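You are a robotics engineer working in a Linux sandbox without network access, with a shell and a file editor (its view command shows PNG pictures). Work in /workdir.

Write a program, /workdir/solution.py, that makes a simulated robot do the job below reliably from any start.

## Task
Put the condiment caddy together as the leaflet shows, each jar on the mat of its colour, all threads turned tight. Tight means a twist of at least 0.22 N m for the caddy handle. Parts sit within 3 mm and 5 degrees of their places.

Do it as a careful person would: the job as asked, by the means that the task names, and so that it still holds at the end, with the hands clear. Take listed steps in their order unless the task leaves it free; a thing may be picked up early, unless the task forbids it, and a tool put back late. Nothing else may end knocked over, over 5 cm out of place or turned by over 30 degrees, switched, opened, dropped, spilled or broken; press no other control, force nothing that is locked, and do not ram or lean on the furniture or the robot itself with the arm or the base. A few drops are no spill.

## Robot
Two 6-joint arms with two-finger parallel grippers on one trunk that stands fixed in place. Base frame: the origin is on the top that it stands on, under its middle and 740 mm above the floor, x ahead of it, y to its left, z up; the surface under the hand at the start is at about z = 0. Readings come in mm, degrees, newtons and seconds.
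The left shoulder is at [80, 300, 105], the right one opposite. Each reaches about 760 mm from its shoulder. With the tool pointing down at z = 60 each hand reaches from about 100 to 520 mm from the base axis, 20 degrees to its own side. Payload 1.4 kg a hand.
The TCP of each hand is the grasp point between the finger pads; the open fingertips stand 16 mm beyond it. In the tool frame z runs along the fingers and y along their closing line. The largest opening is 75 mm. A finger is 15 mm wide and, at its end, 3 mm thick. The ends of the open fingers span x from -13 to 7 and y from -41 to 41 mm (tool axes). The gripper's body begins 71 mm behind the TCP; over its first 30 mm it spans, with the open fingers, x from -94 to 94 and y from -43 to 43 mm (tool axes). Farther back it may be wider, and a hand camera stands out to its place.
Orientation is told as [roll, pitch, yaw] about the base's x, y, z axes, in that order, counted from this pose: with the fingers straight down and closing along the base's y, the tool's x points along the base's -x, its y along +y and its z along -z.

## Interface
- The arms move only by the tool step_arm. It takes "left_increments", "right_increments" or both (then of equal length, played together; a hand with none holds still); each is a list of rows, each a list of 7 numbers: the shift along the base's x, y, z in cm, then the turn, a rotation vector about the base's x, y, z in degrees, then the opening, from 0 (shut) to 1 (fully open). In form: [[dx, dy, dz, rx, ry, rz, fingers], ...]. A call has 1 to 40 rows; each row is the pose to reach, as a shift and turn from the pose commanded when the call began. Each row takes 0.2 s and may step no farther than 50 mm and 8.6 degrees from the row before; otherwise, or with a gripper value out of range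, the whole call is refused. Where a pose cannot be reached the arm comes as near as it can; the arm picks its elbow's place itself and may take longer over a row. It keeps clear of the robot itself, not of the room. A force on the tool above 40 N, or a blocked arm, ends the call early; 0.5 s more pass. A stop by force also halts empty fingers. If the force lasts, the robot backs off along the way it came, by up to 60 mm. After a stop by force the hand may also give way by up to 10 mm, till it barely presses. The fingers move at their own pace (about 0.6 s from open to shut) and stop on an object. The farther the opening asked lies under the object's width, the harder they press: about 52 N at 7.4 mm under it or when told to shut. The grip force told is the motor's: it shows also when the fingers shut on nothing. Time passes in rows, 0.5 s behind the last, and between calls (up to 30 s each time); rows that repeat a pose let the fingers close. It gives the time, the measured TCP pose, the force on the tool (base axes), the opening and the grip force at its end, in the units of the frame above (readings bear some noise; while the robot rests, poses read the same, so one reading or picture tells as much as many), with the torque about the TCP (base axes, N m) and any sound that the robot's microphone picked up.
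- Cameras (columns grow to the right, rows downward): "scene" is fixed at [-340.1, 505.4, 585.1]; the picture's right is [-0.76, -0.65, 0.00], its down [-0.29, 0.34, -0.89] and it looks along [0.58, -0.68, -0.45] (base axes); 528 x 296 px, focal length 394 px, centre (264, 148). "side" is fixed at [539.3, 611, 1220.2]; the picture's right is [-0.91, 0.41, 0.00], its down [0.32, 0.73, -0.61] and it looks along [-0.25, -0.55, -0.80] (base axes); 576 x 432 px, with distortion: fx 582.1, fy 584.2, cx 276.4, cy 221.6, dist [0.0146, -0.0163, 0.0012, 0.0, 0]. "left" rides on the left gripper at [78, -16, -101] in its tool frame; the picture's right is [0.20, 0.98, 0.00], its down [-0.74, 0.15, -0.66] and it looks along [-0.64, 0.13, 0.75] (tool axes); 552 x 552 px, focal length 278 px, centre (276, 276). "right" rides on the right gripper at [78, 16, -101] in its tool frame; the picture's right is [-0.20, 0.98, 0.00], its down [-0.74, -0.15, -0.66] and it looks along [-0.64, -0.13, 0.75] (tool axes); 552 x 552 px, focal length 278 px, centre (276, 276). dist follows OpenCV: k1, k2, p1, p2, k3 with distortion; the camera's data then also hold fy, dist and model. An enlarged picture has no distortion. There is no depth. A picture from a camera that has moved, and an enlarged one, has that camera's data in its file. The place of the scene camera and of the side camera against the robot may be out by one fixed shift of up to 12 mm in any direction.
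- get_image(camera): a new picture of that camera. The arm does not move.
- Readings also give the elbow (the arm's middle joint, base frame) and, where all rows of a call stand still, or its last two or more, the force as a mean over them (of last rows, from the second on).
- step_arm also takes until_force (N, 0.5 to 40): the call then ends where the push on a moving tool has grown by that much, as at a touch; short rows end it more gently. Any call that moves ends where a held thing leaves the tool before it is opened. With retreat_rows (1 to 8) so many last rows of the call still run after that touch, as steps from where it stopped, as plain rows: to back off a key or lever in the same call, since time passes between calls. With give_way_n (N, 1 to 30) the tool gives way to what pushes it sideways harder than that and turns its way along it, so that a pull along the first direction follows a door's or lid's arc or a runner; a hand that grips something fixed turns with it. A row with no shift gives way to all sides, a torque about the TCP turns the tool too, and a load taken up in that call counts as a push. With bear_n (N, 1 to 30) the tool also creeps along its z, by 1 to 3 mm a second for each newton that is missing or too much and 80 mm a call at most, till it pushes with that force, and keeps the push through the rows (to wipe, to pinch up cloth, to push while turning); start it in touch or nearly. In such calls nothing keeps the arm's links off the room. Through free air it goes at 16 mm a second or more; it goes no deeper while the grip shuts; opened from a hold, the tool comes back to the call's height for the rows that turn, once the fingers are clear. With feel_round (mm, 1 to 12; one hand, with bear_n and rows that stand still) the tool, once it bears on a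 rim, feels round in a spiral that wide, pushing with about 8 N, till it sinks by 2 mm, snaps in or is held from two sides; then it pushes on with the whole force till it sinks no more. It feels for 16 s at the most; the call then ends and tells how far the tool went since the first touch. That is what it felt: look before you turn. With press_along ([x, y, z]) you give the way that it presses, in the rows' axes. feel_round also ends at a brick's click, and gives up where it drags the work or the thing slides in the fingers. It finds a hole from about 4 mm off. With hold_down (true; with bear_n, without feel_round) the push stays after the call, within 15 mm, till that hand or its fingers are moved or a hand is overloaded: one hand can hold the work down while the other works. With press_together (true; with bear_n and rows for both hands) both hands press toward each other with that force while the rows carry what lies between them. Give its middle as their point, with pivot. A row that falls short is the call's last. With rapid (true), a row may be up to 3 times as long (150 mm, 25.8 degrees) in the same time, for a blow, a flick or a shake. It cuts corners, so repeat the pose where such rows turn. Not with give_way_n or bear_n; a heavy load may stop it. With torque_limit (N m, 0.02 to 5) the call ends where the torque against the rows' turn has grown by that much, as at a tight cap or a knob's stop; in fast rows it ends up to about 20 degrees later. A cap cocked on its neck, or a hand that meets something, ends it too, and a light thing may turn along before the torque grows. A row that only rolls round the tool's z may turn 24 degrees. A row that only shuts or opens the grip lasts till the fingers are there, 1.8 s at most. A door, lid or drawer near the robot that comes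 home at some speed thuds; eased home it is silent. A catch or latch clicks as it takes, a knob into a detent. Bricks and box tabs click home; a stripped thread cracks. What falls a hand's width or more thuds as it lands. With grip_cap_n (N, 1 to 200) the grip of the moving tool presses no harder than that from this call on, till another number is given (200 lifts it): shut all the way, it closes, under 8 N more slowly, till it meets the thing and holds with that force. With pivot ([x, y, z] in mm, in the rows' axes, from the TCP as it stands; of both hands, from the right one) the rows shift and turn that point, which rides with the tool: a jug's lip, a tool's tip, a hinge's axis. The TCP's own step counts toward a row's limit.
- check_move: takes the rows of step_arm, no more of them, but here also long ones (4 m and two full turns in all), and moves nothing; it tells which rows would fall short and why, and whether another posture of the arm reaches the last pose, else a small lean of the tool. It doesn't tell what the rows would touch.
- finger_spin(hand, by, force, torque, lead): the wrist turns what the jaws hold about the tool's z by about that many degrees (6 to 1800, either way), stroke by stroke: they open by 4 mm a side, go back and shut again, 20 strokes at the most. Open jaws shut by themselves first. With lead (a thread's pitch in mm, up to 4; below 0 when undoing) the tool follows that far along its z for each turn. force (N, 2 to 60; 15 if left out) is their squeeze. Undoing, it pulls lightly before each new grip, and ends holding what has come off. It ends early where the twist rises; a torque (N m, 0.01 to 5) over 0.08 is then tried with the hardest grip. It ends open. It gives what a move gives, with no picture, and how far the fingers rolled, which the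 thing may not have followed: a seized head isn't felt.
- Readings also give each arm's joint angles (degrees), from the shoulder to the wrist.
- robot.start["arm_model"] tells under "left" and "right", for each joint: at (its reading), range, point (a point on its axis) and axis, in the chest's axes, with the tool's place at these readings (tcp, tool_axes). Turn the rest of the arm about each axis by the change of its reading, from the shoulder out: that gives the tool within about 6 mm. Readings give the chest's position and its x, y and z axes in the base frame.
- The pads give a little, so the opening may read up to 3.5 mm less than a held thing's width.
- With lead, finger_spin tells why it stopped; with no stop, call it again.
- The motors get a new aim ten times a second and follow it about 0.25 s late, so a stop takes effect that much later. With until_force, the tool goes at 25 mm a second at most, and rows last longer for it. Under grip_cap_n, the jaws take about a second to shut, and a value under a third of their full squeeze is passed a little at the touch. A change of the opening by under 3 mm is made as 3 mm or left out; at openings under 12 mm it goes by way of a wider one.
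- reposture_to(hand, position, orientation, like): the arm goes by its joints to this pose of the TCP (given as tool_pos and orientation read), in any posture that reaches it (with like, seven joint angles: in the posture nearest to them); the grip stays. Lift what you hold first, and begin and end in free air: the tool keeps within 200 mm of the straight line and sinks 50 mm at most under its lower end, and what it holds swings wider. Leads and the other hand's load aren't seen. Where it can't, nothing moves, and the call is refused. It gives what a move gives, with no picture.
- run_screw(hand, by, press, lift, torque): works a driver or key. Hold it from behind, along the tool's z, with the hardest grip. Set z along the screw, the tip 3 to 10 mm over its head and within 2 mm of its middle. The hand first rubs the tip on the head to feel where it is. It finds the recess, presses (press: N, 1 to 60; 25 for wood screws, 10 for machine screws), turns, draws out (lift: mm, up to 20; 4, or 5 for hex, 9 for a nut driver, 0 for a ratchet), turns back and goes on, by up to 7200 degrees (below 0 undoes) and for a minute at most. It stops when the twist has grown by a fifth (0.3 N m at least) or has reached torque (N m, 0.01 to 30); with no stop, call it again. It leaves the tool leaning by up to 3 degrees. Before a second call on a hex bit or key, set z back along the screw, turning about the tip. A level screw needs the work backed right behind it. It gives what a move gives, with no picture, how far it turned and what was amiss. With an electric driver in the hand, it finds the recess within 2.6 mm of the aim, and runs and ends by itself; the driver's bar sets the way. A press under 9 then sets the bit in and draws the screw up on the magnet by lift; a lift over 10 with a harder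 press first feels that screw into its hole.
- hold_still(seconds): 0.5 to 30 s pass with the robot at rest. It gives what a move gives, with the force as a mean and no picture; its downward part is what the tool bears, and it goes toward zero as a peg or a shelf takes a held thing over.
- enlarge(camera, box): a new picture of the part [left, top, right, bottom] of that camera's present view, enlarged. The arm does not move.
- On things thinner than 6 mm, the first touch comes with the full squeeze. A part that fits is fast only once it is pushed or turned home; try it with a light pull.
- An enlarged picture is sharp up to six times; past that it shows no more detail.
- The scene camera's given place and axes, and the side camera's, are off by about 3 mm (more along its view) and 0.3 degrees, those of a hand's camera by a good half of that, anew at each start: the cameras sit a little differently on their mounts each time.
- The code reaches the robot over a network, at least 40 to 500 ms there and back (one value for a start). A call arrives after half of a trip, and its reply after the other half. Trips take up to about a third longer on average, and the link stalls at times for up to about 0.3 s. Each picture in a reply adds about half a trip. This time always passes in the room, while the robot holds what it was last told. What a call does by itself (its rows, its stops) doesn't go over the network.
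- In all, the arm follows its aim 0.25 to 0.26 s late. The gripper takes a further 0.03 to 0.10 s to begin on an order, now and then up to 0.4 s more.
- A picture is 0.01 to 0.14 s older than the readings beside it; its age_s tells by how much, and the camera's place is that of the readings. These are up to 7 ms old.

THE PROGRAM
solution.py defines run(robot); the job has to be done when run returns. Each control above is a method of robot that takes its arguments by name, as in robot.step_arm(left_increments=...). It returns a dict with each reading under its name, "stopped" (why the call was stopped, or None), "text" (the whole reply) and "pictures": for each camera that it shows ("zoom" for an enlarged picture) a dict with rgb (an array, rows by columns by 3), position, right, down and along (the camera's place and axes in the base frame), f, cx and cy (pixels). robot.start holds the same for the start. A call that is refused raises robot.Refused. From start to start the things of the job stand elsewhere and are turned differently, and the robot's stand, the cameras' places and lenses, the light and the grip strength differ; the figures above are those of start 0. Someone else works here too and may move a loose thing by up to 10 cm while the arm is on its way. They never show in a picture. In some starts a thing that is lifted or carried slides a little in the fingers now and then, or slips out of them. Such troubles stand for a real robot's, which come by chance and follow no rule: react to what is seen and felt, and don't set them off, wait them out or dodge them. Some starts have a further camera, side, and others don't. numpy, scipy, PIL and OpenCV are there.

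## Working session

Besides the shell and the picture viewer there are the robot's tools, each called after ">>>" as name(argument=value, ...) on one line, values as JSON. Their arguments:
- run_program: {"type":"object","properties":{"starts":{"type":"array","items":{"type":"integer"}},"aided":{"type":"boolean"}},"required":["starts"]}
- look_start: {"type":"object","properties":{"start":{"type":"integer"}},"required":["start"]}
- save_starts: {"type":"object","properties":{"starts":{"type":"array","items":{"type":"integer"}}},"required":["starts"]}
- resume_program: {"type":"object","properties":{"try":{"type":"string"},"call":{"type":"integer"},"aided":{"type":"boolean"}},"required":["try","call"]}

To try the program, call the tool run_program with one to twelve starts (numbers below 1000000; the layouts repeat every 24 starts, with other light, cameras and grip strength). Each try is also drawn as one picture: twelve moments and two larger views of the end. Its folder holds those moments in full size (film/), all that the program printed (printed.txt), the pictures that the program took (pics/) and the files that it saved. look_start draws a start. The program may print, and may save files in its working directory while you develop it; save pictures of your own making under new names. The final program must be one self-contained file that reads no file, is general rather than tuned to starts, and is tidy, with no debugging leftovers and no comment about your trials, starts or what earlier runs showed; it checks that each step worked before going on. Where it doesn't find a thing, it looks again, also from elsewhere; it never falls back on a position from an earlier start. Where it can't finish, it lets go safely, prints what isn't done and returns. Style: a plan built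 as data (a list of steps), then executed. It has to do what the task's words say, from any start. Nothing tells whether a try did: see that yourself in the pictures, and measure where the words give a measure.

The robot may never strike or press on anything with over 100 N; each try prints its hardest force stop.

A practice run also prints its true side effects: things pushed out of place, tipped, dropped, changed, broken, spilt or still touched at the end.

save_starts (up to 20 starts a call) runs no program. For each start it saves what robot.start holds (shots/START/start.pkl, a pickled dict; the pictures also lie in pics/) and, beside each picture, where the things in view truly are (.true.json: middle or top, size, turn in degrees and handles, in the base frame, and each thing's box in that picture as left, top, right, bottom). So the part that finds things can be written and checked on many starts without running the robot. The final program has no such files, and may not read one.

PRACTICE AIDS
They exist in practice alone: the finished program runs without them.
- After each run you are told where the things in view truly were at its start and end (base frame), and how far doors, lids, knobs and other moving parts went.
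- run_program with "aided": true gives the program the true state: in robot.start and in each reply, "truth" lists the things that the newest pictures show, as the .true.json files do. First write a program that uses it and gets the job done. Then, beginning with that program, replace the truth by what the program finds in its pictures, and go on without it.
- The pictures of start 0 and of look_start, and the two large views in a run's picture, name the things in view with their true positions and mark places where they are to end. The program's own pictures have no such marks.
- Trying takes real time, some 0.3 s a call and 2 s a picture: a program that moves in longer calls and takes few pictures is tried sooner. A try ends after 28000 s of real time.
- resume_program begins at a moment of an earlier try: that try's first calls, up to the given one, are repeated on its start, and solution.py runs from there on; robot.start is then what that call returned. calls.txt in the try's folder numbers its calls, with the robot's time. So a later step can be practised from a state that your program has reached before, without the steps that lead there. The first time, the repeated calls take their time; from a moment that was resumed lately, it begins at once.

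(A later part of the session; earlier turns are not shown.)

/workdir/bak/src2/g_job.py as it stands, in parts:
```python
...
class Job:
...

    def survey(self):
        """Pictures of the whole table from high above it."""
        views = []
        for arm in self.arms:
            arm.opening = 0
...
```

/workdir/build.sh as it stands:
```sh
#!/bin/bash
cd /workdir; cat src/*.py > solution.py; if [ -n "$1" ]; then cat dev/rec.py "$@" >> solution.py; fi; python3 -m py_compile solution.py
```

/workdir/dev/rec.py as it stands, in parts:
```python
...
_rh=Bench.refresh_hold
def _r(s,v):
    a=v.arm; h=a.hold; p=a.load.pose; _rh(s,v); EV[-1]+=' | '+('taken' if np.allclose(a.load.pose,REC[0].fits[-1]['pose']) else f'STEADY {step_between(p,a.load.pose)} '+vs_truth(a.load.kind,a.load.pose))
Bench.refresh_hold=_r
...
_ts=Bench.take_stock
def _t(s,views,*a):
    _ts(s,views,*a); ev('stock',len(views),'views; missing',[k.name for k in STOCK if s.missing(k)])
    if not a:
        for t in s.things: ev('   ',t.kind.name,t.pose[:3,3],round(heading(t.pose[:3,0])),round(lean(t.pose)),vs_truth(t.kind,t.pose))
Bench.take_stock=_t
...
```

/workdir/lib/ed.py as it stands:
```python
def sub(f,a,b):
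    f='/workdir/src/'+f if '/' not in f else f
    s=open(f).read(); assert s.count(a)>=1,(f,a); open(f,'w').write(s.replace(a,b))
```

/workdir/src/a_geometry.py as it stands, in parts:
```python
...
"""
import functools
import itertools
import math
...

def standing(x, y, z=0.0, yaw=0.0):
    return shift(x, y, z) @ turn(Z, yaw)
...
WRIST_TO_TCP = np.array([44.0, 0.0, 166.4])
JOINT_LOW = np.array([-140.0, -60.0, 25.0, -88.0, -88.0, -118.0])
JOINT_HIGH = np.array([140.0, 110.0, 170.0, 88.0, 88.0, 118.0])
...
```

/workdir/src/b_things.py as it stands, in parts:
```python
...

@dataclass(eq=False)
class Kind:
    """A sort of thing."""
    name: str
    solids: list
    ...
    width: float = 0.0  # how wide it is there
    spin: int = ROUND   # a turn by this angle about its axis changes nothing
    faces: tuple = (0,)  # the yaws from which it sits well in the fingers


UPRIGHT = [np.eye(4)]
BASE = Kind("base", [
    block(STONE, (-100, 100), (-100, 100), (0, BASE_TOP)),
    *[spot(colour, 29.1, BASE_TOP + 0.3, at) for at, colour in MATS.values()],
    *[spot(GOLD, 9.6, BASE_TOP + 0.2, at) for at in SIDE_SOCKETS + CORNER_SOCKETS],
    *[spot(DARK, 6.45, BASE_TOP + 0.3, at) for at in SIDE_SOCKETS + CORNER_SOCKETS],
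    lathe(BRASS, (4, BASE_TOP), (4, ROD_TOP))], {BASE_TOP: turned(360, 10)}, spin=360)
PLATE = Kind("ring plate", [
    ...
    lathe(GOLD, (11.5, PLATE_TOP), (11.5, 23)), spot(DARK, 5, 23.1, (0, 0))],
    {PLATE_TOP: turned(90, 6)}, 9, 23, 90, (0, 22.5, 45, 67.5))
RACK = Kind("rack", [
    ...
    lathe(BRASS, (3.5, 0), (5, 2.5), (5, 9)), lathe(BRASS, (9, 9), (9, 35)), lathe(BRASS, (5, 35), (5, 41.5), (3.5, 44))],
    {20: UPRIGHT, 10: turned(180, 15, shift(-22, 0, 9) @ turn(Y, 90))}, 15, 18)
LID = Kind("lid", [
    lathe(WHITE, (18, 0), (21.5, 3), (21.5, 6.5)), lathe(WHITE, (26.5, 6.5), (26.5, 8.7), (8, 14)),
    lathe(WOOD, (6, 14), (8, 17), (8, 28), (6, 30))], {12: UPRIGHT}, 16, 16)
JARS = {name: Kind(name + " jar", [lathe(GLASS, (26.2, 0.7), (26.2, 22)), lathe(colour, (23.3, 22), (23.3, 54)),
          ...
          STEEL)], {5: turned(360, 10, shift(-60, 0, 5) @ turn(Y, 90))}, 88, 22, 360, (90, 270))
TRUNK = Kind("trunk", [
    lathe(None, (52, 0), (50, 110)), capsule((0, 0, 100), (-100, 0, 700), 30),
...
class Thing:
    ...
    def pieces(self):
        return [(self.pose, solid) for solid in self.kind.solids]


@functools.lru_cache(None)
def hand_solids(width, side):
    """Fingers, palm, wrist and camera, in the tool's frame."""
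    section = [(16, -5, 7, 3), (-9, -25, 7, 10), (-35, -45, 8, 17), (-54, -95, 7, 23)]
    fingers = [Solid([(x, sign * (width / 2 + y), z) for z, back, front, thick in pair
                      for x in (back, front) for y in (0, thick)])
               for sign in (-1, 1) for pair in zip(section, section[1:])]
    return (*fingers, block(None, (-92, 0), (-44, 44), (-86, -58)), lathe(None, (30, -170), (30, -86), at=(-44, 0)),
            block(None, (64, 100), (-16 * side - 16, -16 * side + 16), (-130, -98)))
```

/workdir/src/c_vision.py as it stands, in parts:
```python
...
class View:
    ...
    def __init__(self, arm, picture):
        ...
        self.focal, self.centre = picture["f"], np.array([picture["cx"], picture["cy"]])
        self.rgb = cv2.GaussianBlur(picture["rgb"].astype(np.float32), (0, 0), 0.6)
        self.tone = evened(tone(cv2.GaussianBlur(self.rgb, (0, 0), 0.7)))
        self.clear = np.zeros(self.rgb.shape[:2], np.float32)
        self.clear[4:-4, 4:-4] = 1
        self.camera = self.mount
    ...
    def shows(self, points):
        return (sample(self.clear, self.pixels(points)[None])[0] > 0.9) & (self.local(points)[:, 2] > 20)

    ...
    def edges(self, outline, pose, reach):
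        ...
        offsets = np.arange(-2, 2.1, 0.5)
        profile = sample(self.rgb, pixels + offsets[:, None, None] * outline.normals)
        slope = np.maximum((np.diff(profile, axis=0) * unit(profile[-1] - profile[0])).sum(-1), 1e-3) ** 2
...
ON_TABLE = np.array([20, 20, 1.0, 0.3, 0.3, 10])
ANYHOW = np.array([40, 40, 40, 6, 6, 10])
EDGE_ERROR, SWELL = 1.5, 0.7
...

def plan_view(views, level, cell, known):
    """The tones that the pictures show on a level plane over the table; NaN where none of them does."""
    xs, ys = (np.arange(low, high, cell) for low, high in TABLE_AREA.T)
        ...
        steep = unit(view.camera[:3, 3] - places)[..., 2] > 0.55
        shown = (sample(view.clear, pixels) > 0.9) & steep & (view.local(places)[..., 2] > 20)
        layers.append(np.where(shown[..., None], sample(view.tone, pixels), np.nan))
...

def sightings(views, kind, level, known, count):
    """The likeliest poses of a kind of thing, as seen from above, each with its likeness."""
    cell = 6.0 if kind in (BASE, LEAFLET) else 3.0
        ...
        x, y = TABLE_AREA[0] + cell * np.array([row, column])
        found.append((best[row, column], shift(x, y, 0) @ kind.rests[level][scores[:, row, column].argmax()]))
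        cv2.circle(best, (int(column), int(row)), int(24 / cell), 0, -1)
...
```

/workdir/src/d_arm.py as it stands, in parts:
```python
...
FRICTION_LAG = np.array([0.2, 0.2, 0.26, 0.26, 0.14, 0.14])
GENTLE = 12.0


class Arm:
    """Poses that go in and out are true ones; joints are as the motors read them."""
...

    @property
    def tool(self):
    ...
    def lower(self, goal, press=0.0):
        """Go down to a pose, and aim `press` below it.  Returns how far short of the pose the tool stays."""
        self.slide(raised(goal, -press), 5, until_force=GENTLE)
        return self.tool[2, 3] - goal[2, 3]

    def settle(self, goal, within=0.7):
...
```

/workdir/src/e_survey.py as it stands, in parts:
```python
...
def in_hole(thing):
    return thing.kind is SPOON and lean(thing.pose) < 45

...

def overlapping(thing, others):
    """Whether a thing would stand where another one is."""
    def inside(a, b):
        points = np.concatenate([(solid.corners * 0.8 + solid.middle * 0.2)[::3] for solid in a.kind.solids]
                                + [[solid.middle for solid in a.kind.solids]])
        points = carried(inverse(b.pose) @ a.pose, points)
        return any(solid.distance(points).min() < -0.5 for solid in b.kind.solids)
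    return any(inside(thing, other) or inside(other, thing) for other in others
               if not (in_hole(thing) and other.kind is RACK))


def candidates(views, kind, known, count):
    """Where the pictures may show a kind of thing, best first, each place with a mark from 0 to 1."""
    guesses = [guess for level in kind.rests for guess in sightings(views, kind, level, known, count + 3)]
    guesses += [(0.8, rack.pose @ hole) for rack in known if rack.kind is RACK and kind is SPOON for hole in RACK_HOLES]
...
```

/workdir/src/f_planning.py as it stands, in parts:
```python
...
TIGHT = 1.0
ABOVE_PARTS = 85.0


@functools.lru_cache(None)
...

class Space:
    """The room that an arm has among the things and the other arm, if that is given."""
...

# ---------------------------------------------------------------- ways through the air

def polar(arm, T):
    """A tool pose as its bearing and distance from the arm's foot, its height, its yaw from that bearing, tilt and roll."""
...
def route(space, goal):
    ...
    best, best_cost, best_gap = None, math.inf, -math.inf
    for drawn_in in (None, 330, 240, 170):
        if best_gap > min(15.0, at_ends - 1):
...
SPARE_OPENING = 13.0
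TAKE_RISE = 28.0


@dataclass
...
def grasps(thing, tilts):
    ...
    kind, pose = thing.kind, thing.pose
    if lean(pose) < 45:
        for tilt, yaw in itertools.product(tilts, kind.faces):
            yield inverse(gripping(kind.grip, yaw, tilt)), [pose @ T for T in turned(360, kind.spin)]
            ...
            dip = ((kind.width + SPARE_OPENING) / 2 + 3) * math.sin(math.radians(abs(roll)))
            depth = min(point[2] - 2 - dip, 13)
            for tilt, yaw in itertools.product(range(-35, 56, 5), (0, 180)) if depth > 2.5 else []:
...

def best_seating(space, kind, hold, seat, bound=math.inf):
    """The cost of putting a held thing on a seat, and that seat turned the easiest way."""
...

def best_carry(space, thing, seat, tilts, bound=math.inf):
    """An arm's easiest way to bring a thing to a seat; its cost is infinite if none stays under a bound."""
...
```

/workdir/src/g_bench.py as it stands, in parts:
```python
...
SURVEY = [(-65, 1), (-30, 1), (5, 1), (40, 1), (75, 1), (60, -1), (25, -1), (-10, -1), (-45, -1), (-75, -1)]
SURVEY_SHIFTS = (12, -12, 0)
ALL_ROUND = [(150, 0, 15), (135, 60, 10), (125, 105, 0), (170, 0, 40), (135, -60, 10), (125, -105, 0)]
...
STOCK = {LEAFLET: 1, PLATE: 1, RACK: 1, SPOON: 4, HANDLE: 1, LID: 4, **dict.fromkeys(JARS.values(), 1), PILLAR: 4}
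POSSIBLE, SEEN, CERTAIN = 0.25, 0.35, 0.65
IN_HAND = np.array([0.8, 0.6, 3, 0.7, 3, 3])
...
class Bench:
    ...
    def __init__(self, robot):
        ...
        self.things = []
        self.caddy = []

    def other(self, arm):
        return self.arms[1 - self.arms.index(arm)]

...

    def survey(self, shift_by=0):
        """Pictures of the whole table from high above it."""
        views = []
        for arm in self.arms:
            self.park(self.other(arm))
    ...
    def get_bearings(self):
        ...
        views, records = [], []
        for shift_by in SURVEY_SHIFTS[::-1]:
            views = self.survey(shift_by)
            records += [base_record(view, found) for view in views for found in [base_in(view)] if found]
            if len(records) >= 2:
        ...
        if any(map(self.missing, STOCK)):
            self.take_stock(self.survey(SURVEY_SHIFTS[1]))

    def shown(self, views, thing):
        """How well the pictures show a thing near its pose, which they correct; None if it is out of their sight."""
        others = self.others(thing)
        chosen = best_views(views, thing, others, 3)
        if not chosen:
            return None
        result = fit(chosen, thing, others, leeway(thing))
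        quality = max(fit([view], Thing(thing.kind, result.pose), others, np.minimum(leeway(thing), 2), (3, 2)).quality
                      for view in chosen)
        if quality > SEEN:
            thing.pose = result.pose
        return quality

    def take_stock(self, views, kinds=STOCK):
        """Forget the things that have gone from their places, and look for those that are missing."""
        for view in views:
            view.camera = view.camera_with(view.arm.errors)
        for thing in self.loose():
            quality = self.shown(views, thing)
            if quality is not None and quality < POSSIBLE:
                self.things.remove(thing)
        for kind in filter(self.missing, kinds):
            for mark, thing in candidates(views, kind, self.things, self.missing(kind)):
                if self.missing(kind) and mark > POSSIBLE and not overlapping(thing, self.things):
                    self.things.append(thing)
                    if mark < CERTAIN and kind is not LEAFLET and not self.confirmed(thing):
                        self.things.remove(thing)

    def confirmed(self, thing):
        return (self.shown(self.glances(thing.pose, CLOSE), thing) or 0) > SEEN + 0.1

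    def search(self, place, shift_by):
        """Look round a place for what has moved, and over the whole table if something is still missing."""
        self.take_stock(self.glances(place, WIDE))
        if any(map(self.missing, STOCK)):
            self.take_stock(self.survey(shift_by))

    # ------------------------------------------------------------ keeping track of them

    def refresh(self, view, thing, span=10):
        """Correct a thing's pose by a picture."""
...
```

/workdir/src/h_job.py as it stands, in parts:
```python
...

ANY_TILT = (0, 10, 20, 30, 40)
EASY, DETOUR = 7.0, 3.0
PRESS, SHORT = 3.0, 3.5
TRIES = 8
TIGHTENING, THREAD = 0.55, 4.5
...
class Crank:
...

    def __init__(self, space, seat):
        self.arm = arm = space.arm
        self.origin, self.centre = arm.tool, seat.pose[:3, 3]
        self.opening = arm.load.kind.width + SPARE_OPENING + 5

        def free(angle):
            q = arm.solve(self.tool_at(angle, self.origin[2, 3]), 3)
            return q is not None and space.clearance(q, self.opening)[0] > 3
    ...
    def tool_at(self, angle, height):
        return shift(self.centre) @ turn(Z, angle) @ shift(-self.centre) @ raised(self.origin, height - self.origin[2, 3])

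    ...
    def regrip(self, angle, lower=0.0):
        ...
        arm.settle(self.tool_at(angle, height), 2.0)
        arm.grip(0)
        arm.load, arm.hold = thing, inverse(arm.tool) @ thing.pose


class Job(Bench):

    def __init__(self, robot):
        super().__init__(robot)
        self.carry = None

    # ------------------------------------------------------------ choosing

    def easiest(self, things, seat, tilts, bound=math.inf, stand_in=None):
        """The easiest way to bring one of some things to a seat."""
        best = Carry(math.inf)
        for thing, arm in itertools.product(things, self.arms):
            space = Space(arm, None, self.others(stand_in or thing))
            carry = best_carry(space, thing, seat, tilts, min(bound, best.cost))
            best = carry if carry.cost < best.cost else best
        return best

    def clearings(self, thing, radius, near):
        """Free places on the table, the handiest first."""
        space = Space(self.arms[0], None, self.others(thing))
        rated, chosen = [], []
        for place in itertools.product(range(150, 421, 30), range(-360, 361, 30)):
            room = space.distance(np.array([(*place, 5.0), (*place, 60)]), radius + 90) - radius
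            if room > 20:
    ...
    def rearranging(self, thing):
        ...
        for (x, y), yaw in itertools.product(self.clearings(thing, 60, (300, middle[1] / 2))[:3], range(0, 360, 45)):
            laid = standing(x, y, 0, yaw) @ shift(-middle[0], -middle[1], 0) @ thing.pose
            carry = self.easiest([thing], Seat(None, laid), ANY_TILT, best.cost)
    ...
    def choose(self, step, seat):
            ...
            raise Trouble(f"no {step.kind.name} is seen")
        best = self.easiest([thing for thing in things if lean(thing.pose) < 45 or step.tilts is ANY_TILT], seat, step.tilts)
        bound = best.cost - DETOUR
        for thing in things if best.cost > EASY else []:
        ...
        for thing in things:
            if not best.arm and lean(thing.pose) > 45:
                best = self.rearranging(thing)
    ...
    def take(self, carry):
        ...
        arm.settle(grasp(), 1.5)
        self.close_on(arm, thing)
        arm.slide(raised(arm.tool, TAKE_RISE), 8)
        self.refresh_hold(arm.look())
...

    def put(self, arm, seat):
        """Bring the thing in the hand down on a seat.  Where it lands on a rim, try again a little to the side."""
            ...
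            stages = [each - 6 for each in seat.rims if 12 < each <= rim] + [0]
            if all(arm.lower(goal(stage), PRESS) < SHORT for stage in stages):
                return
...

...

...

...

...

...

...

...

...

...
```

```bash
cd /workdir && python3 lib/slides.py 022 | cut -c1-110 | awk '/^==/{n=0} n++<9'; python3 - <<'E'
import re,glob,collections
import numpy as np
Q=collections.defaultdict(list); W=set()
for f in glob.glob('/workdir/runs/022*/log.txt'):
    L=open(f).read().split('\n')
    for i,l in enumerate(L):
        if 'SNAP' in l and 'put' not in l:
            m=re.search(r'fit#\d+ (.*?)  q([\d.]+)',L[i-1])
            if m: Q[m[1]].append(float(m[2]))
        m=re.search(r' w(\d\.\d) ',l)
        if m: W.add(float(m[1]))
for k,v in Q.items(): print(k,sorted(v)[:8],len(v))
print(sorted(W))
R=collections.defaultdict(list)
for f in glob.glob('/workdir/runs/022*/log.txt'):
    for m in re.finditer(r'fit#\d+ (.*?) (held)? q([\d.]+)',open(f).read()): R[m[1]+(m[2] or '')].append(float(m[3]))
for k,v in R.items(): print(k,np.percentile(v,[0,5,25,50]).round(2),len(v))
E
```

```text
== 022_start0
   [97]#3 pillar q0.97 T -0.3,-5.5,-0.1,0.0 e[1.3, 0.3, -1.5]
   [131]#20 pillar q1.00 T -3.0,-18.8,7.0,-0.0 e[-3.1, 0.4, 5.8]
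== 022_start1

== 022_start11

== 022_start2

== 022_start3

== 022_start5
   [123]#12 pillar q1.00 T -0.3,-1.0,1.3,-0.0 e[5.5, -1.1, -5.5]
   [125]#14 pillar q1.00 s -0.2,-0.4,0.9,-0.0 e[5.5, -0.5, -5.8]
   [142]#20 pillar q0.95 T -3.2,4.3,4.1,-0.0 e[4.3, -7.0, 3.9]
   [144]#21 pillar q0.91 s -0.0,-0.2,-0.5,0.0 e[6.4, -4.2, -3.4]
   [146]#23 pillar q0.95 s -0.1,0.1,-0.1,-0.0 e[6.0, -3.8, -3.3]
   [150]#25 pillar q0.95 s -0.0,0.1,-0.4,-0.0 e[6.3, -3.7, -3.8]
   [155]#27 pillar q1.00 s -0.1,-0.2,-0.2,0.0 e[6.2, -4.4, -3.2]
   [321]#76 red jar q0.53 s -0.2,1.7,1.2,0.0 e[3.8, -3.2, 9.3]
== 022_start7
   [233]#56 brown jar q0.56 s -0.2,1.8,2.1,0.0 e[5.8, 2.8, -0.3]
   [264]#66 red jar q0.70 s -0.1,-0.1,-0.4,0.0 e[-0.4, -0.2, 5.1]
   [376]#122 spoon q0.82 s 0.2,-1.1,-0.9,0.1 e[-2.3, 1.1, 6.7]
   [378]#123 spoon q0.93 T 0.1,-1.1,1.1,0.1 e[-2.1, 2.0, 6.2]
   [380]#125 spoon q0.90 s 0.2,0.2,1.3,-0.2 e[-3.1, 2.3, 5.8]
   [386]#127 spoon q0.82 s 0.0,-0.4,0.4,-0.2 e[-2.5, 2.3, 5.9]
   [398]#129 spoon q0.84 s 0.1,-0.2,1.8,0.1 e[-4.1, 1.4, 5.4]
   [410]#131 spoon q0.58 T 3.0,-0.9,-12.9,-0.4 e[-1.1, 0.8, 4.0]
== 022_start8
   [103]#2 pillar q0.95 T -3.0,-10.2,2.9,-0.0 e[-0.6, 2.0, 9.8]
   [105]#3 pillar q0.68 s 0.1,0.2,-0.6,0.0 e[-5.1, 0.7, 9.2]
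== 022_start9
   [124]#11 pillar q0.87 s -0.2,0.5,1.7,-0.0 e[5.4, -8.1, 0.6]
   [126]#12 pillar q0.86 T -0.3,-0.3,2.3,-0.0 e[5.8, 4.2, -6.0]
   [128]#14 pillar q0.88 s -0.0,0.5,-0.1,-0.0 e[5.2, 3.1, -6.8]
   [144]#20 pillar q0.95 T 0.3,-0.2,-1.6,0.0 e[-7.1, -0.4, -1.9]
   [348]#105 lid q0.87 T -0.1,5.3,0.7,0.0 e[-0.1, -4.1, 5.3]
   [392]#126 spoon q0.95 T -0.0,-3.7,-1.3,0.0 e[0.3, -1.0, -0.1]
   [415]#139 spoon q0.80 s 0.1,-0.9,-0.2,0.9 e[-1.5, -5.9, 2.1]
pillar [0.42, 0.82, 0.83, 0.86, 0.9, 0.91, 0.92, 0.93] 34
ring plate [0.88, 0.89, 0.9, 0.91, 0.91, 0.94, 0.94] 7
green jar [0.49, 0.56, 0.62, 0.66, 0.68, 0.7, 0.71] 7
brown jar [0.62, 0.65, 0.67, 0.67, 0.71, 0.74, 0.76] 7
red jar [0.61, 0.67, 0.69, 0.73, 0.74, 0.75, 0.76] 7
white jar [0.38, 0.49, 0.51, 0.51, 0.57, 0.6, 0.65] 7
lid [0.72, 0.76, 0.78, 0.79, 0.84, 0.85, 0.87, 0.89] 28
spoon [0.42, 0.47, 0.53, 0.62, 0.63, 0.64, 0.65, 0.69] 21
[0.0, 5.0, 5.2, 8.5, 8.7, 8.8]
pillar [0.42 0.84 0.95 0.98] 112
pillarheld [0.68 0.88 0.95 1.  ] 113
base [0.85 0.91 0.95 0.97] 121
ring plate [0.53 0.65 0.74 0.79] 292
ring plateheld [0.79 0.82 0.84 0.86] 21
green jar [0.49 0.56 0.66 0.69] 21
green jarheld [0.62 0.62 0.7  0.73] 23
brown jar [0.4  0.46 0.65 0.7 ] 21
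brown jarheld [0.56 0.6  0.7  0.71] 21
red jar [0.05 0.37 0.61 0.64] 24
red jarheld [0.53 0.54 0.63 0.66] 21
white jar [0.38 0.49 0.57 0.61] 21
white jarheld [0.44 0.45 0.52 0.55] 21
lid [0.61 0.76 0.85 0.92] 91
lidheld [0.61 0.69 0.82 0.86] 88
rack [0.36 0.44 0.53 0.85] 59
spoon [0.27 0.35 0.64 0.77] 80
spoonheld [0.58 0.68 0.77 0.82] 84
handle [0.55 0.61 0.75 0.79] 24
handleheld [0.59 0.59 0.8  0.84] 24
```

```bash
cd /workdir && python3 - <<'E'
import sys,re; sys.path.insert(0,'lib')
from ed import sub
def between(f,a,b,new):
    f='/workdir/src/'+f; s=open(f).read(); i=s.index(a); j=s.index(b,i) if b else len(s); open(f,'w').write(s[:i]+new+s[j:])
sub('a_geometry.py','import functools\n','import contextlib\nimport functools\n')
sub('a_geometry.py','[-140.0, -60.0, 25.0','[-140.0, -70.0, 25.0')
# things
sub('b_things.py','''    faces: tuple = (0,)  # the yaws from which it sits well in the fingers
''','''    faces: tuple = (0,)  # the yaws from which it sits well in the fingers
    faint: float = 0.3  # a close picture that fits no better than this does not show it
''')
sub('b_things.py','{BASE_TOP: turned(360, 10)}, spin=360)','{BASE_TOP: turned(360, 10)}, spin=360, faint=0.5)')
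sub('b_things.py','9, 23, 90, (0, 22.5, 45, 67.5))','9, 23, 90, (0, 22.5, 45, 67.5), 0.4)')
sub('b_things.py','turn(Y, 90))}, 15, 18)','turn(Y, 90))}, 15, 18, faint=0.58)')
sub('b_things.py','{12: UPRIGHT}, 16, 16)','{12: UPRIGHT}, 16, 16, faint=0.45)')
between('b_things.py','TRUNK = Kind(','\n\n@dataclass(eq=False)\nclass Thing','''TRUNK = Kind("trunk", [lathe(None, (52, 0), (50, 110)), capsule((0, 0, 100), (-100, 0, 700), 30),
                       *[block(None, (24, 100), (y - 102, y + 102), (0, 12)) for y in (-300, 300)]], {})
FOOT = Kind("arm's foot", [lathe(None, (48, -105), (48, 35))], {})
''')
sub('b_things.py','''        return [(self.pose, solid) for solid in self.kind.solids]
''','''        return [(self.pose, solid) for solid in self.kind.solids]

    def underside(self):
        return min(carried(self.pose, solid.corners)[:, 2].min() for solid in self.kind.solids)

    def upright(self):
        return lean(self.pose) < 45


FEET = {side: Thing(FOOT, shift(arm_root(side))) for side in SIDES.values()}
BODY = [Thing(TRUNK, np.eye(4)), *FEET.values()]
''')
# vision
sub('c_vision.py','''        self.rgb = cv2.GaussianBlur(picture["rgb"].astype(np.float32), (0, 0), 0.6)
        self.tone = evened(tone(cv2.GaussianBlur(self.rgb, (0, 0), 0.7)))
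        self.clear = np.zeros(self.rgb.shape[:2], np.float32)
''','''        self.rgb = cv2.GaussianBlur(np.ascontiguousarray(picture["rgb"], np.uint8), (0, 0), 0.6)
        self.tone = evened(tone(cv2.GaussianBlur(self.rgb.astype(np.float32), (0, 0), 0.7)))
        self.clear = np.zeros(self.rgb.shape[:2], np.uint8)
''')
sub('c_vision.py','profile = sample(self.rgb, pixels + offsets[:, None, None] * outline.normals)','profile = sample(self.rgb, pixels + offsets[:, None, None] * outline.normals).astype(float)')
sub('c_vision.py','[0] > 0.9) &','[0] > 0) &'); sub('c_vision.py','pixels) > 0.9) &','pixels) > 0) &')
sub('c_vision.py','''def sightings(views, kind, level, known, count):
    """The likeliest poses of a kind of thing, as seen from above, each with its likeness."""''','''def sightings(views, kind, level, known, count, floor=0.0):
    """The likeliest poses of a kind of thing on a floor, as seen from above, each with its likeness."""''')
sub('c_vision.py','plan_view(views, level, cell, known)\n    margin','plan_view(views, floor + level, cell, known)\n    margin')
sub('c_vision.py','shift(x, y, 0) @ kind.rests','shift(x, y, floor) @ kind.rests')
sub('c_vision.py','ANYHOW = np.array','ASKEW = np.array([20, 20, 8, 12, 12, 10])\nANYHOW = np.array')
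# arm
sub('d_arm.py','GENTLE = 12.0\n','GENTLE = 12.0\nSHORT, STICKING = 3.5, 8.0\nEMPTY = 2.5\n')
sub('d_arm.py','''        self.slide(raised(goal, -press), 5, until_force=GENTLE)
        return self.tool[2, 3] - goal[2, 3]
''','''        for _ in range(2):
            touched = self.slide(raised(goal, -press), 5, until_force=GENTLE)
            short = self.tool[2, 3] - goal[2, 3]
            if touched or not SHORT < short < STICKING:
                break
        return short
''')
# survey
sub('e_survey.py','thing.kind is SPOON and lean(thing.pose) < 45','thing.kind is SPOON and thing.upright()')
sub('e_survey.py','if not (in_hole(thing) and other.kind is RACK))','if other.kind not in holders)')
between('e_survey.py','def overlapping(','def candidates','''def overlapping(thing, others):
    """Whether a thing would be where another one is; sockets and holes do not count."""
    def inside(a, b):
        points = np.concatenate([(solid.corners * 0.8 + solid.middle * 0.2)[::3] for solid in a.kind.solids]
                                + [[solid.middle for solid in a.kind.solids]])
        points = carried(inverse(b.pose) @ a.pose, points)
        return any(solid.distance(points).min() < -0.5 for solid in b.kind.solids)

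    if thing.upright() and thing.pose[2, 3] > 5:
        others = [other for other in others if other.kind is thing.kind]
    return any(inside(thing, other) or inside(other, thing) for other in others)


''')
between('e_survey.py','def candidates',None,'''def candidates(views, kind, known, guesses, askew=False):
    """Where the pictures may show a kind of thing, best first, each place with a mark from 0 to about 1."""
    found = []
    for likeness, pose in guesses:
        thing = Thing(kind, pose)
        chosen = best_views(views, thing, known, 4) if likeness > 0.3 and not overlapping(thing, known) else []
        if not chosen:
            continue
        best = fit(chosen, thing, known, leeway(thing), (40, 20, 10, 5, 3) if kind is LEAFLET else (6, 4, 3, 2))
        if askew and len(chosen) > 1:
            free = fit(chosen, thing, known, ASKEW, (10, 7, 5, 3, 2))
            best = free if free.quality > max(best.quality + 0.15, kind.faint) else best
        thing.pose = best.pose
        marks = [fit([view], thing, known, np.minimum(leeway(thing), 2), (3, 2)).quality for view in chosen]
        found.append((likeness * sum(marks) / (len(marks) + 0.3) / 0.6, thing))
    return sorted(found, key=lambda pair: -pair[0])
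''')
# planning
between('f_planning.py','class Space:','\n\n# ---------------------------------------------------------------- ways','''def distance_to_line(points, start, end):
    share = np.clip((points - start) @ (end - start) / np.sum(np.square(end - start)), 0, 1)
    return np.linalg.norm(points - start - np.outer(share, end - start), axis=1).min()


class Obstacles:

    def __init__(self, things, pieces=()):
        pieces = [*pieces, *(piece for thing in things for piece in thing.pieces() if not piece[1].flat)]
        self.pieces = [(inverse(pose), solid) for pose, solid in pieces]
        self.middles = np.array([carried(pose, solid.middle) for pose, solid in pieces])
        self.radii = np.array([solid.radius for _, solid in pieces])

    def distance(self, points, limit=FAR):
        """How near the points come to any of them; the limit at most."""
        middle = (points.min(0) + points.max(0)) / 2
        reach = np.linalg.norm(points - middle, axis=1).max()
        for k in np.flatnonzero(np.linalg.norm(self.middles - middle, axis=1) < self.radii + reach + limit):
            into, solid = self.pieces[k]
            local = carried(into, points)
            near = np.all(np.abs(local - solid.middle) < solid.half + max(limit, 0), axis=1)
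            if near.any():
                limit = min(limit, solid.distance(local[near]).min())
        return limit


class Space:
    """The room that an arm has among the things and the other arm, if that is given."""

    def __init__(self, arm, other, things):
        pieces = []
        if other:
            joints = links(other, other.q)
            pieces += [(np.eye(4), capsule(a, b, 45)) for a, b in zip(joints, joints[1:])]
            pieces += [(other.tool, solid) for solid in hand_solids(FULL_OPENING, other.side)]
        self.arm = arm
        self.for_hand = Obstacles(things + BODY, pieces)
        self.for_links = Obstacles([thing for thing in things + BODY if thing is not FEET[arm.side]], pieces)

    def clearance(self, q, opening, load=None, hold=None):
        """The narrowest gap that the arm leaves in a posture, and the height of its lowest point."""
        tool = self.arm.tool_at(q)
        solids = hand_solids(round(opening), self.arm.side)
        fingers, body = carried(tool, skin_of(solids[:-3])), carried(tool, skin_of(solids[-3:]))
        joints = links(self.arm, q)
        bones = np.concatenate([np.linspace(a, b, 8)[2:] for a, b in zip(joints, joints[1:])])
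        gap = min(self.for_hand.distance(fingers), self.for_hand.distance(body, FAR + 3) - 3,
                  self.for_links.distance(bones, FAR + LINK) - LINK, distance_to_line(body, *joints[:2]) - LINK)
        lowest = min(fingers[:, 2].min(), body[:, 2].min() - 3)
        if load:
            points = carried(tool @ hold, skin_of(tuple(load.solids)))
            gap, lowest = min(gap, self.for_hand.distance(points)), min(lowest, points[:, 2].min())
        return gap, lowest
''')
sub('f_planning.py','ABOVE_PARTS = 85.0\n','ABOVE_PARTS = 85.0\nLINK = 35.0\n')
sub('f_planning.py','(None, 330, 240, 170)','(None, 330, 240, 170, 120)')
sub('f_planning.py','''    spin: int = ROUND

    @property
    def pose(self):
        return self.support.pose @ self.local if self.support else self.local
''','''    spin: int = ROUND
    cranked: bool = False

    @property
    def pose(self):
        return self.support.pose @ self.local if self.support else self.local

    def bears(self, thing):
        x, y, z = (inverse(self.pose) @ thing.pose)[:3, 3]
        return self.support is not None and math.hypot(x, y) < 4 and -7 < z < 3 and lean(thing.pose) < 6
''')
sub('f_planning.py','    if lean(pose) < 45:\n','    if thing.upright():\n')
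sub('f_planning.py','depth = min(point[2] - 2 - dip, 13)','depth = min(point[2] - thing.underside() - 2 - dip, 13)')
between('f_planning.py','def best_seating(','def best_carry(','''def free_arc(space, tool, centre, opening):
    """From which angle to which the tool can swing round an upright axis."""
    def free(angle):
        q = space.arm.solve(swung(tool, centre, angle), 3)
        return q is not None and space.clearance(q, opening)[0] > 3

    return [[0, *itertools.takewhile(free, range(step, 25 * step, step))][-1] for step in (-5, 5)]


def best_seating(space, kind, hold, seat, bound=math.inf):
    """The cost of putting a held thing on a seat, and that seat turned the easiest way."""
    seats, opening = seat.turned(), kind.width + SPARE_OPENING
    tools = [each.pose @ inverse(hold) for each in seats]
    cost, number = best_stance(space, tools, opening, seat.rims[0] + 8, bound)
    if seat.cranked and cost < bound:
        low, high = free_arc(space, tools[number], seat.pose[:3, 3], opening)
        cost += CRAMPED * (high - low < 90 and not low <= wrapped(-number * seat.spin) <= high)
    return cost, seats[number]


''')
sub('f_planning.py','TAKE_RISE = 28.0\n','TAKE_RISE = 28.0\nCRAMPED = 12.0\n')
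sub('a_geometry.py','def standing(','''def swung(T, centre, degrees):
    """A pose turned about the upright axis through a point."""
    return shift(centre) @ turn(Z, degrees) @ shift(-centre) @ T


def standing(''')
# bench
sub('g_bench.py','POSSIBLE, SEEN, CERTAIN = 0.25, 0.35, 0.65','POSSIBLE, HINTED, CERTAIN = 0.25, 0.8, 0.65')
sub('g_bench.py','SURVEY_SHIFTS = (12, -12, 0)','SURVEY_SHIFTS = (0, -12, 12)')
sub('g_bench.py','''        self.caddy = []

''','''        self.caddy = []
        self.survey_shifts = itertools.cycle(SURVEY_SHIFTS)

''')
sub('g_bench.py','''    def survey(self, shift_by=0):
        """Pictures of the whole table from high above it."""
        views = []
''','''    def survey(self):
        """Pictures of the whole table from high above it, each time from slightly different places."""
        views, shift_by = [], next(self.survey_shifts)
''')
sub('g_bench.py','''        for shift_by in SURVEY_SHIFTS[::-1]:
            views = self.survey(shift_by)
''','''        for _ in SURVEY_SHIFTS:
            views = self.survey()
''')
sub('g_bench.py','self.take_stock(self.survey(SURVEY_SHIFTS[1]))','self.take_stock(self.survey())')
between('g_bench.py','    def shown(',None,'''    def shown(self, views, thing):
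        """How well the pictures show a thing near its pose, which they correct; None if it is out of their sight."""
        others = self.others(thing)
        chosen = best_views(views, thing, others, 3)
        if not chosen:
            return None
        result = fit(chosen, thing, others, leeway(thing))
        quality = max(fit([view], Thing(thing.kind, result.pose), others, np.minimum(leeway(thing), 2), (3, 2)).quality
                      for view in chosen)
        if quality > thing.kind.faint:
            self.move(thing, result.pose)
        return quality

    def confirmed(self, thing):
        return (self.shown(self.glances(thing.pose, CLOSE), thing) or 0) > thing.kind.faint + 0.12

    def guesses(self, views, kind, hints):
        """Likely poses of a missing thing: on the table, in the rack and, if there are hints, there and on the caddy."""
        count, top = self.missing(kind) + 3, self.guide(self.caddy[0])
        found = [guess for level in kind.rests for guess in sightings(views, kind, level, self.things, count)]
        found += [(HINTED, rack.pose @ hole) for rack in self.things if rack.kind is RACK and kind is SPOON
                  for hole in RACK_HOLES]
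        if any(hint.kind is kind for hint in hints):
            found += [(HINTED, hint.pose) for hint in hints]
            floor = top.pose[2, 3] + min(top.kind.rests)
            uncovered = [thing for thing in self.things if thing not in (top, self.caddy[0])]
            found += [(likeness, pose) for level in kind.rests
                      for likeness, pose in sightings(views, kind, level, uncovered, count + 3, floor)
                      if np.abs((inverse(top.pose) @ pose)[:2, 3]).max() < 125]
        return found

    def take_stock(self, views, kinds=STOCK, hints=()):
        """Forget the things that have gone from their places, and look for those that are missing."""
        for view in views:
            view.camera = view.camera_with(view.arm.errors)
        for thing in self.loose():
            quality = self.shown(views, thing)
            if quality is not None and quality < POSSIBLE:
                self.things.remove(thing)
        for kind in filter(self.missing, kinds):
            for mark, thing in candidates(views, kind, self.things, self.guesses(views, kind, hints), bool(hints)):
                if self.missing(kind) and mark > POSSIBLE and not overlapping(thing, self.things):
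                    self.things.append(thing)
                    if (hints or mark < CERTAIN) and kind is not LEAFLET and not self.confirmed(thing):
                        self.things.remove(thing)

    def find_caddy(self, views):
        """Make sure of the caddy's place, and follow it if it has been pushed away."""
        top = self.guide(self.caddy[0])
        if (self.shown(views, top) or 0) > top.kind.faint + 0.12:
            return
        others = [thing for thing in self.things if thing not in self.caddy]
        guesses = sightings(views, top.kind, min(top.kind.rests), others, 3, top.pose[2, 3])
        before = top.pose
        for _, found in candidates(views, top.kind, others, guesses):
            turn_by = wrapped(heading(found.pose[:3, 0]) - heading(before[:3, 0]), top.kind.spin)
            self.move(top, standing(*found.pose[:3, 3], heading(before[:3, 0]) + turn_by))
            if self.confirmed(top):
                return
        self.move(top, before)

    def search(self, doubted, goal):
        """Find some things anew: round where they were and where they were to go, and then on the whole table."""
        hints, places = [*doubted, goal], []
        for hint in hints:
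            if all(apart(hint.pose, place) > 120 for place in places):
                places.append(hint.pose)
        views = [view for place in places for view in self.glances(place, WIDE)]
        self.find_caddy(views)
        self.things = [thing for thing in self.things if thing not in doubted]
        self.take_stock(views, hints=hints)
        if any(map(self.missing, STOCK)):
            self.take_stock(self.survey(), hints=hints)

    # ------------------------------------------------------------ keeping track of them

    def guide(self, support):
        """The part by which a support is best seen: the ring plate, once that covers the base."""
        return next((thing for thing in self.caddy if thing.kind is PLATE and support in self.caddy), support)

    def move(self, thing, pose):
        """Note a new pose of a thing.  The caddy moves as a whole, and the rack with its spoons."""
        group = self.caddy if thing in self.caddy else [thing]
        if thing.kind is RACK:
            group += [spoon for spoon in filter(in_hole, self.loose()) if apart(spoon.pose, thing.pose) < 105]
        change = pose @ inverse(thing.pose)
        for each in group:
            each.pose = change @ each.pose

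    def refresh(self, view, thing, span=10):
        """Correct a thing's pose by a picture."""
        spans = dict.fromkeys(("roll", "pitch") if in_hole(thing) else ("x", "y"), range(-span, span + 1))
        result = refit(view, thing, self.others(thing), leeway(thing), shift(thing.pose[:3, 3]), [spans])
        if result.quality < thing.kind.faint:
            raise Trouble(f"the {thing.kind.name} is not where it should be")
        self.move(thing, result.pose)

    def locate(self, view, thing, span=10):
        """Correct a loose thing's pose; first that of the rack, if it stands in it."""
        for rack in self.things:
            if rack.kind is RACK and in_hole(thing) and apart(thing.pose, rack.pose) < 105:
                self.refresh(view, rack)
        self.refresh(view, thing, span)

    def refresh_hold(self, view):
        """See whether the thing in the hand has slid or swung."""
        arm = view.arm
        if arm.width < EMPTY:
            raise Trouble(f"the {arm.load.kind.name} has slipped out of the hand")
        tool = arm.tool
        frame = standing(*tool[:3, 3], heading(tool[:3, 1]) - 90)
        swings = np.arange(-15, 15.1, 1.5)
        scans = [dict(z=range(-27, 8), pitch=swings)]
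        if arm.load.kind is PLATE:
            scans = [dict(z=range(-12, 4, 3), pitch=swings[7:14], yaw=swings), *scans]
        others = self.others(arm.load)
        steady = fit([view], arm.load, others, STEADY, (3, 2), frame)
        moved = refit(view, arm.load, others, IN_HAND, frame, scans)
        result = moved if moved.quality > steady.quality + 0.08 else steady
        if result.quality > POSSIBLE:
            arm.hold, arm.load.pose = inverse(tool) @ result.pose, result.pose
''')
# job
sub('h_job.py','ANY_TILT = (0, 10, 20, 30, 40)','ANY_TILT = (0, 10, 20, 30, 40, 50)')
sub('h_job.py','PRESS, SHORT = 3.0, 3.5\nTRIES = 8','PRESS = 3.0\nTRIES = 10')
between('h_job.py','    def __init__(self, space, seat):','    @property','''    def __init__(self, space, seat):
        self.arm = arm = space.arm
        self.origin, self.centre = arm.tool, seat.pose[:3, 3]
        self.opening = arm.load.kind.width + SPARE_OPENING + 5
        self.low, self.high = free_arc(space, self.origin, self.centre, self.opening)

''')
sub('h_job.py','shift(self.centre) @ turn(Z, angle) @ shift(-self.centre) @ raised(self.origin, height - self.origin[2, 3])','swung(raised(self.origin, height - self.origin[2, 3]), self.centre, angle)')
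sub('h_job.py','''        space = Space(self.arms[0], None, self.others(thing))
        rated, chosen = [], []
        for place in itertools.product(range(150, 421, 30), range(-360, 361, 30)):
            room = space.distance(''','''        obstacles = Obstacles(self.others(thing) + BODY)
        rated, chosen = [], []
        for place in [tuple(near), *itertools.product(range(150, 421, 30), range(-360, 361, 30))]:
            room = obstacles.distance(''')
sub('h_job.py','shift(-middle[0], -middle[1], 0) @ thing.pose','shift(*-middle[:2], -thing.underside()) @ thing.pose')
sub('h_job.py','''        best = self.easiest([thing for thing in things if lean(thing.pose) < 45 or step.tilts is ANY_TILT], seat, step.tilts)
''','''        things = [thing for thing in things if thing.underside() > 10 and apart(thing.pose, seat.support.pose) < 150] or things
        best = self.easiest([thing for thing in things if thing.upright() or step.tilts is ANY_TILT], seat, step.tilts)
''')
sub('h_job.py','if not best.arm and lean(thing.pose) > 45:','if not best.arm and not thing.upright():')
between('h_job.py','        self.close_on(arm, thing)\n','    def put(','''        arm.grip(0)
        if abs(arm.width + 1 - thing.kind.width) > 4:
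            arm.grip(thing.kind.width + SPARE_OPENING)
            raise Trouble(f"the grip on the {thing.kind.name} failed")
        arm.load, arm.hold = thing, inverse(arm.tool) @ thing.pose
        arm.hold[1, 3] -= carried(arm.hold, (thing.kind.grip + 8) * Z)[1]

    def lift(self, arm):
        arm.slide(raised(arm.tool, TAKE_RISE), 8)
        self.refresh_hold(arm.look())
        if arm.width < arm.load.kind.width - 6:
            raise Trouble(f"the {arm.load.kind.name} has slid out of its grip")

    def aim(self, arm, seat):
        view = arm.look()
        self.refresh_hold(view)
        if seat.support:
            self.refresh(view, self.guide(seat.support))

''')
sub('h_job.py','if all(arm.lower(goal(stage), PRESS) < SHORT for stage in stages):','if all(arm.lower(goal(stage), PRESS) < SHORT for stage in stages) or not seat.support:')
between('h_job.py','    def let_go(','    # ------------------------------------------------------------ turning','''    def let_go(self, arm, thing, seat):
        arm.load = None
        thing.pose = seat.pose @ turn(Z, heading((inverse(seat.pose) @ thing.pose)[:, 0]))
        arm.grip(thing.kind.width + SPARE_OPENING)
        arm.rise(60)

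    def check(self, arm, thing, seat):
        """See that a thing has stayed where it was put."""
        view = arm.look()
        if seat.support and thing.kind is not PLATE:
            self.refresh(view, self.guide(seat.support))
        self.refresh(view, thing, 4)
        if seat.support and not seat.bears(thing):
            raise Trouble(f"the {thing.kind.name} is off its seat")

    def empty(self, arm):
        """Get clear of whatever the hand has met, and set down what it still holds: upright, or else as it hangs."""
        arm.rise(40)
        thing = arm.load
        if thing and arm.width < EMPTY:
            self.things.remove(thing)
            arm.load = None
        if not arm.load:
            return
        space, here = Space(arm, None, self.others(thing)), thing.pose[:2, 3]
        seats = self.spots(thing, here) + [Seat(None, shift(*(place - here), -thing.underside()) @ thing.pose)
                                           for place in self.clearings(thing, 60, here)]
        for seat in seats:
            cost, seat = best_seating(space, thing.kind, arm.hold, seat)
            if cost < math.inf:
                self.put(arm, seat)
                return self.let_go(arm, thing, seat)
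        raise Trouble(f"there is no room to set the {thing.kind.name} down")

''')
sub('h_job.py','        return replace(seat, local=standing(*seat.local[:3, 3], -amiss()))\n','')
sub('h_job.py','                return replace(seat, local=raised(seat.local, -THREAD))\n','                seat.local = raised(seat.local, -THREAD)\n                return\n')
between('h_job.py','    def attempt(','\n\nPLAN = [','''    def attempt(self, step, seat):
        """Carry a part to its seat or nearer to it.  Returns whether the step is done."""
        self.carry = None
        self.carry = carry = self.choose(step, seat)
        arm, thing, reached = carry.arm, carry.thing, carry.seat
        home = reached.support is seat.support
        self.take(carry)
        if not reached.bears(thing):
            self.lift(arm)
            self.put(arm, reached)
        try:
            if home and step.then:
                step.then(self, arm, reached)
        finally:
            self.let_go(arm, thing, reached)
        self.check(arm, thing, reached)
        if home:
            self.caddy.append(thing)
        return home

    def recover(self, step, seat):
        """After a failed attempt: mark the poses that were tried, empty the hand and find out how things stand."""
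        carry, doubted = self.carry, [thing for thing in self.loose() if thing.kind is step.kind]
        if carry:
            carry.arm.failures += [pose @ inverse(carry.hold) for pose in (carry.take, carry.seat.pose)]
            self.empty(carry.arm)
            doubted = [carry.thing]
        self.search(doubted, Thing(step.kind, seat.pose))

    def do(self, step):
        seat = Seat(self.caddy[0], step.seat, step.rims, ROUND if step.then else step.kind.spin, bool(step.then))
        for arm in self.arms:
            arm.failures = []
        troubled = False
        for _ in range(TRIES):
            try:
                if troubled:
                    self.recover(step, seat)
                troubled = False
                if self.attempt(step, seat):
                    return
            except Trouble as trouble:
                print(f"{step.text}: {trouble}; looking again")
                troubled = True
        raise Trouble(f"{step.text} has been tried too often")

    def withdraw(self):
        """Set down whatever is still held, and bring both hands clear."""
        for arm in self.arms:
            for _ in range(3):
                with contextlib.suppress(Trouble):
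                    if arm.load:
                        self.empty(arm)
                    self.park(arm)
''')
sub('h_job.py','''    for arm in job.arms:
        job.park(arm)''','''    job.withdraw()''')
sub('dev/rec.py','''def _t(s,views,*a):
    _ts(s,views,*a);''','''def _t(s,views,*a,**k):
    _ts(s,views,*a,**k);''')
sub('dev/rec.py','''        for t in s.things: ev(''','''        for t in (s.loose() if k else s.things): ev(''')
sub('dev/rec.py','''def _r(s,v):
    a=v.arm;''','''def _r(s,v):
    a=v.arm;''')
sub('lib/offplan.py','ROUND if step.kind is SPOON else step.kind.spin)','ROUND if step.then else step.kind.spin,bool(step.then))')
E
./build.sh && timeout 500 python3 lib/reachmap.py 2>&1 | head -50
```

```text
[234. 221.] spoon 3 [151. 302.]
    l r90 0 put - | turn -60..-40,20..60
    l r90 10 put - | turn -60..-40,20..60
    l r90 20 put - | turn -50..-30,20..40
    l r90 30 put 20..20 | turn -30..-30,20..30
    r r608 50 put -10..20 | turn 0..10
    r r608 60 put 0..10 | turn 0..10
[234. 221.] spoon 4 [153. 138.]
    l r187 -30 put -150..-120,120..130,150..150 | turn -140..-80,90..120
    l r187 -20 put -140..-120,120..140 | turn -140..-60,60..140
    l r187 -10 put -130..-130,130..130 | turn -130..130
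    l r187 0 put -50..50 | turn -120..120
    l r187 10 put -70..70 | turn -110..110
    l r187 20 put -70..70 | turn -100..100
    l r187 30 put -60..70 | turn -90..90
    l r187 40 put -60..-30,20..60 | turn -70..-30,20..80
    l r187 50 put -40..-30,20..50 | turn -30..-30,20..70
    l r187 60 put -30..-30,20..50 | turn -30..-30,20..60
    r r447 -30 put -120..-110,110..120 | turn -120..-100,100..120
    r r447 -20 put -120..-120,120..120 | turn -120..-100,100..120
    r r447 -10 put - | turn -120..-110,110..120
    r r447 10 put - | turn -30..30
    r r447 20 put -40..40 | turn -70..70
    r r447 30 put -60..60 | turn -70..70
    r r447 40 put -60..60 | turn -70..70
    r r447 50 put -70..-50,-10..70 | turn -70..-50,-10..70
    r r447 60 put -70..-50,-10..70 | turn -60..-50,-10..70
[220. 290.] spoon 3 [123. 353.]
    l r82 0 put - | turn -40..-40,20..40
    l r82 10 put - | turn -50..-40,20..50
    l r82 20 put - | turn -30..-30,20..30
    l r82 30 put - | turn -20..-20,10..20
[220. 290.] spoon 4 [157. 193.]
    l r144 -30 put - | turn -130..-90,90..120
    l r144 -20 put - | turn -130..-60,70..130
    l r144 -10 put - | turn -140..140
    l r144 0 put - | turn -130..130
    l r144 10 put -50..50 | turn -100..100
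    l r144 20 put -50..50 | turn -80..-20,0..90
    l r144 30 put -50..-30,10..50 | turn -70..-30,20..70
    l r144 40 put -40..-40,30..40 | turn -60..-40,30..60
    l r144 50 put 30..30 | turn -40..-40,30..40
    r r502 -30 put -120..-120,120..120 | turn -120..-110,110..120
    r r502 -20 put - | turn -120..-120,120..120
    r r502 20 put - | turn -20..20
    r r502 30 put -30..30 | turn -60..60
    r r502 40 put -50..50 | turn -60..60
    r r502 50 put -60..60 | turn -70..70
    r r502 60 put -60..60 | turn -70..70
[220. 230.] spoon 3 [157. 327.]
```

```bash
cd /workdir && python3 - <<'E'
import sys; sys.path.insert(0,'lib')
from ed import sub
sub('e_survey.py','''    if thing.upright() and thing.pose[2, 3] > 5:
        others = [other for other in others if other.kind is thing.kind]
    return any(inside(thing, other) or inside(other, thing) for other in others)
''','''    def lodged(a):
        return in_hole(a) or a.upright() and a.pose[2, 3] > 10

    return any(inside(thing, other) or inside(other, thing) for other in others
               if other.kind is thing.kind or not (lodged(thing) or lodged(other)))
''')
E
cat > lib/dryall.py <<'E'
import sys; sys.path.insert(0,'/workdir/lib')
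from offplan import *
st=pickle.load(open('/workdir/shots/0/start.pkl','rb'))
for run in sys.argv[2:]:
    print(run); th=snap_things(run); j=job_from(st,[(t.kind.name,t.pose) for t in th]); k=int(sys.argv[1])
    for step in PLAN[:k]:
        t=[t for t in j.loose() if t.kind is step.kind][0]; t.pose=j.caddy[0].pose@step.seat; j.caddy.append(t)
    dry(j,PLAN[k:])
E
(timeout 560 python3 lib/dryall.py 13 022_start9 022_start2 022_start11 > /tmp/a.txt 2>&1 &  timeout 560 python3 lib/dryall.py 0 022_start8 > /tmp/b.txt 2>&1; wait); cat /tmp/a.txt /tmp/b.txt
```

```text
022_start9
   spoon 1          l 8.8 [470.  43.  28.] [250.   0.  30.]  1.5s 0.4s 
   spoon 2          r 9.6 [377. -24.  29.] [506.   2.  30.]  1.6s 0.3s 
   spoon 3          r 19.6 [413. -35.  50.] [601.  10.  50.]  1.8s 0.2s 
   spoon 4          r 2.8 [396. -30.  20.] [444. -17.  20.]  0.3s 0.2s 
   handle           r 11.9 [318.  58.  20.] [ 255. -113.  -67.] spot [150. -60.] 5.1s 0.5s 
   handle           l 3.0 [367.   1.  30.] [188.  -4.  30.]  0.1s 0.4s 
  total 12s
022_start2
   spoon 1          r 9.4 [372. -25.  31.] [500.  12.  30.]  2.1s 0.2s 
   spoon 2          r 6.9 [394. -30.  20.] [410.  -5.  20.]  0.9s 0.3s 
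   spoon 3          l 10.4 [469.  43.  30.] [340.  10.  30.]  1.3s 0.4s 
   spoon 4          l 5.9 [497.  47.  30.] [181.  20.  30.]  0.2s 0.3s 
   handle           l 8.5 [213.   4. -30.] [376.  -3.  57.] spot [180. -60.] 10.8s 0.5s 
   handle           l 3.0 [375.  -3.  30.] [290.  -1.  30.]  0.1s 0.2s 
  total 17s
022_start11
   spoon 1          r 8.0 [432.  46.  20.] [163. -21.  20.]  1.4s 0.3s 
   spoon 2          r 7.2 [354.  31.  10.] [296.   4.  10.]  1.0s 0.3s 
   spoon 3          r 23.3 [375.  37.  30.] [106. -27.  30.]  4.5s 0.3s 
   spoon 4          r 3.6 [402.  42.  20.] [268.  -8.  20.]  0.4s 0.2s 
   handle           r 9.0 [330.  30. -15.] [413.   0.  71.] spot [270.  60.] 7.1s 0.9s 
   handle           r 2.9 [413.   0.  30.] [188.   1.  30.]  0.1s 0.2s 
  total 17s
022_start8
   pillar 1         r 2.8 [236.   0.   0.] [383.  -0.   0.]  2.1s 0.4s 
   pillar 2         r 4.5 [473.  24.  20.] [368.  -3.  20.]  1.7s 0.5s 
   pillar 3         r 5.6 [431.  99.  -0.] [272.   6.   0.]  1.7s 0.7s 
  !! pillar 4 no hand can bring a pillar to its place
   ring plate       r 2.7 [498.  -9.  20.] [313.  30.  20.]  0.3s 0.4s 
   green jar        r 1.8 [221.  10.   0.] [313.  -4.   0.]  0.5s 0.3s 
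   brown jar        r 2.6 [413.  14.  10.] [375.   6.  10.]  1.1s 0.5s 
   red jar          r 2.2 [176. -10.  -0.] [253. -21.   0.]  0.4s 0.3s 
   white jar        r 3.0 [304. -36.  -0.] [329. -12.   0.]  0.8s 0.4s 
   lid on the green r 1.5 [281.  -0.  -0.] [313.  -4.   0.]  0.9s 0.7s 
   lid on the brown r 2.0 [356.  -6.  10.] [375.   6.  10.]  0.6s 0.5s 
   lid on the red j l 4.5 [261.   7.  30.] [500.   3.  30.]  0.3s 0.4s 
   lid on the white l 0.5 [163.  20.  -0.] [242.   0.   0.] spot [180.  90.] 2.4s 0.4s 
   lid on the white r 1.5 [408.   2.   0.] [329.   3.   0.]  0.4s 0.6s 
   spoon 1          r 4.5 [337.  -2.  20.] [427.   5.  20.]  0.3s 0.3s 
   spoon 2          r 6.9 [356.  19.  11.] [348. -34.  10.]  0.3s 0.3s 
   spoon 3          r 9.8 [345.  12.  10.] [321.  46.  10.]  1.1s 0.3s 
   spoon 4          r 1.0 [339.   5.  10.] [199.  11.  10.]  0.3s 0.3s 
   handle           r 9.2 [ 530. -100.  -35.] [279.   0.  52.] spot [150. -30.] 5.2s 1.8s 
   handle           r 3.1 [281.   3.  30.] [311.   7.  30.]  0.2s 0.2s 
  total 43s
```

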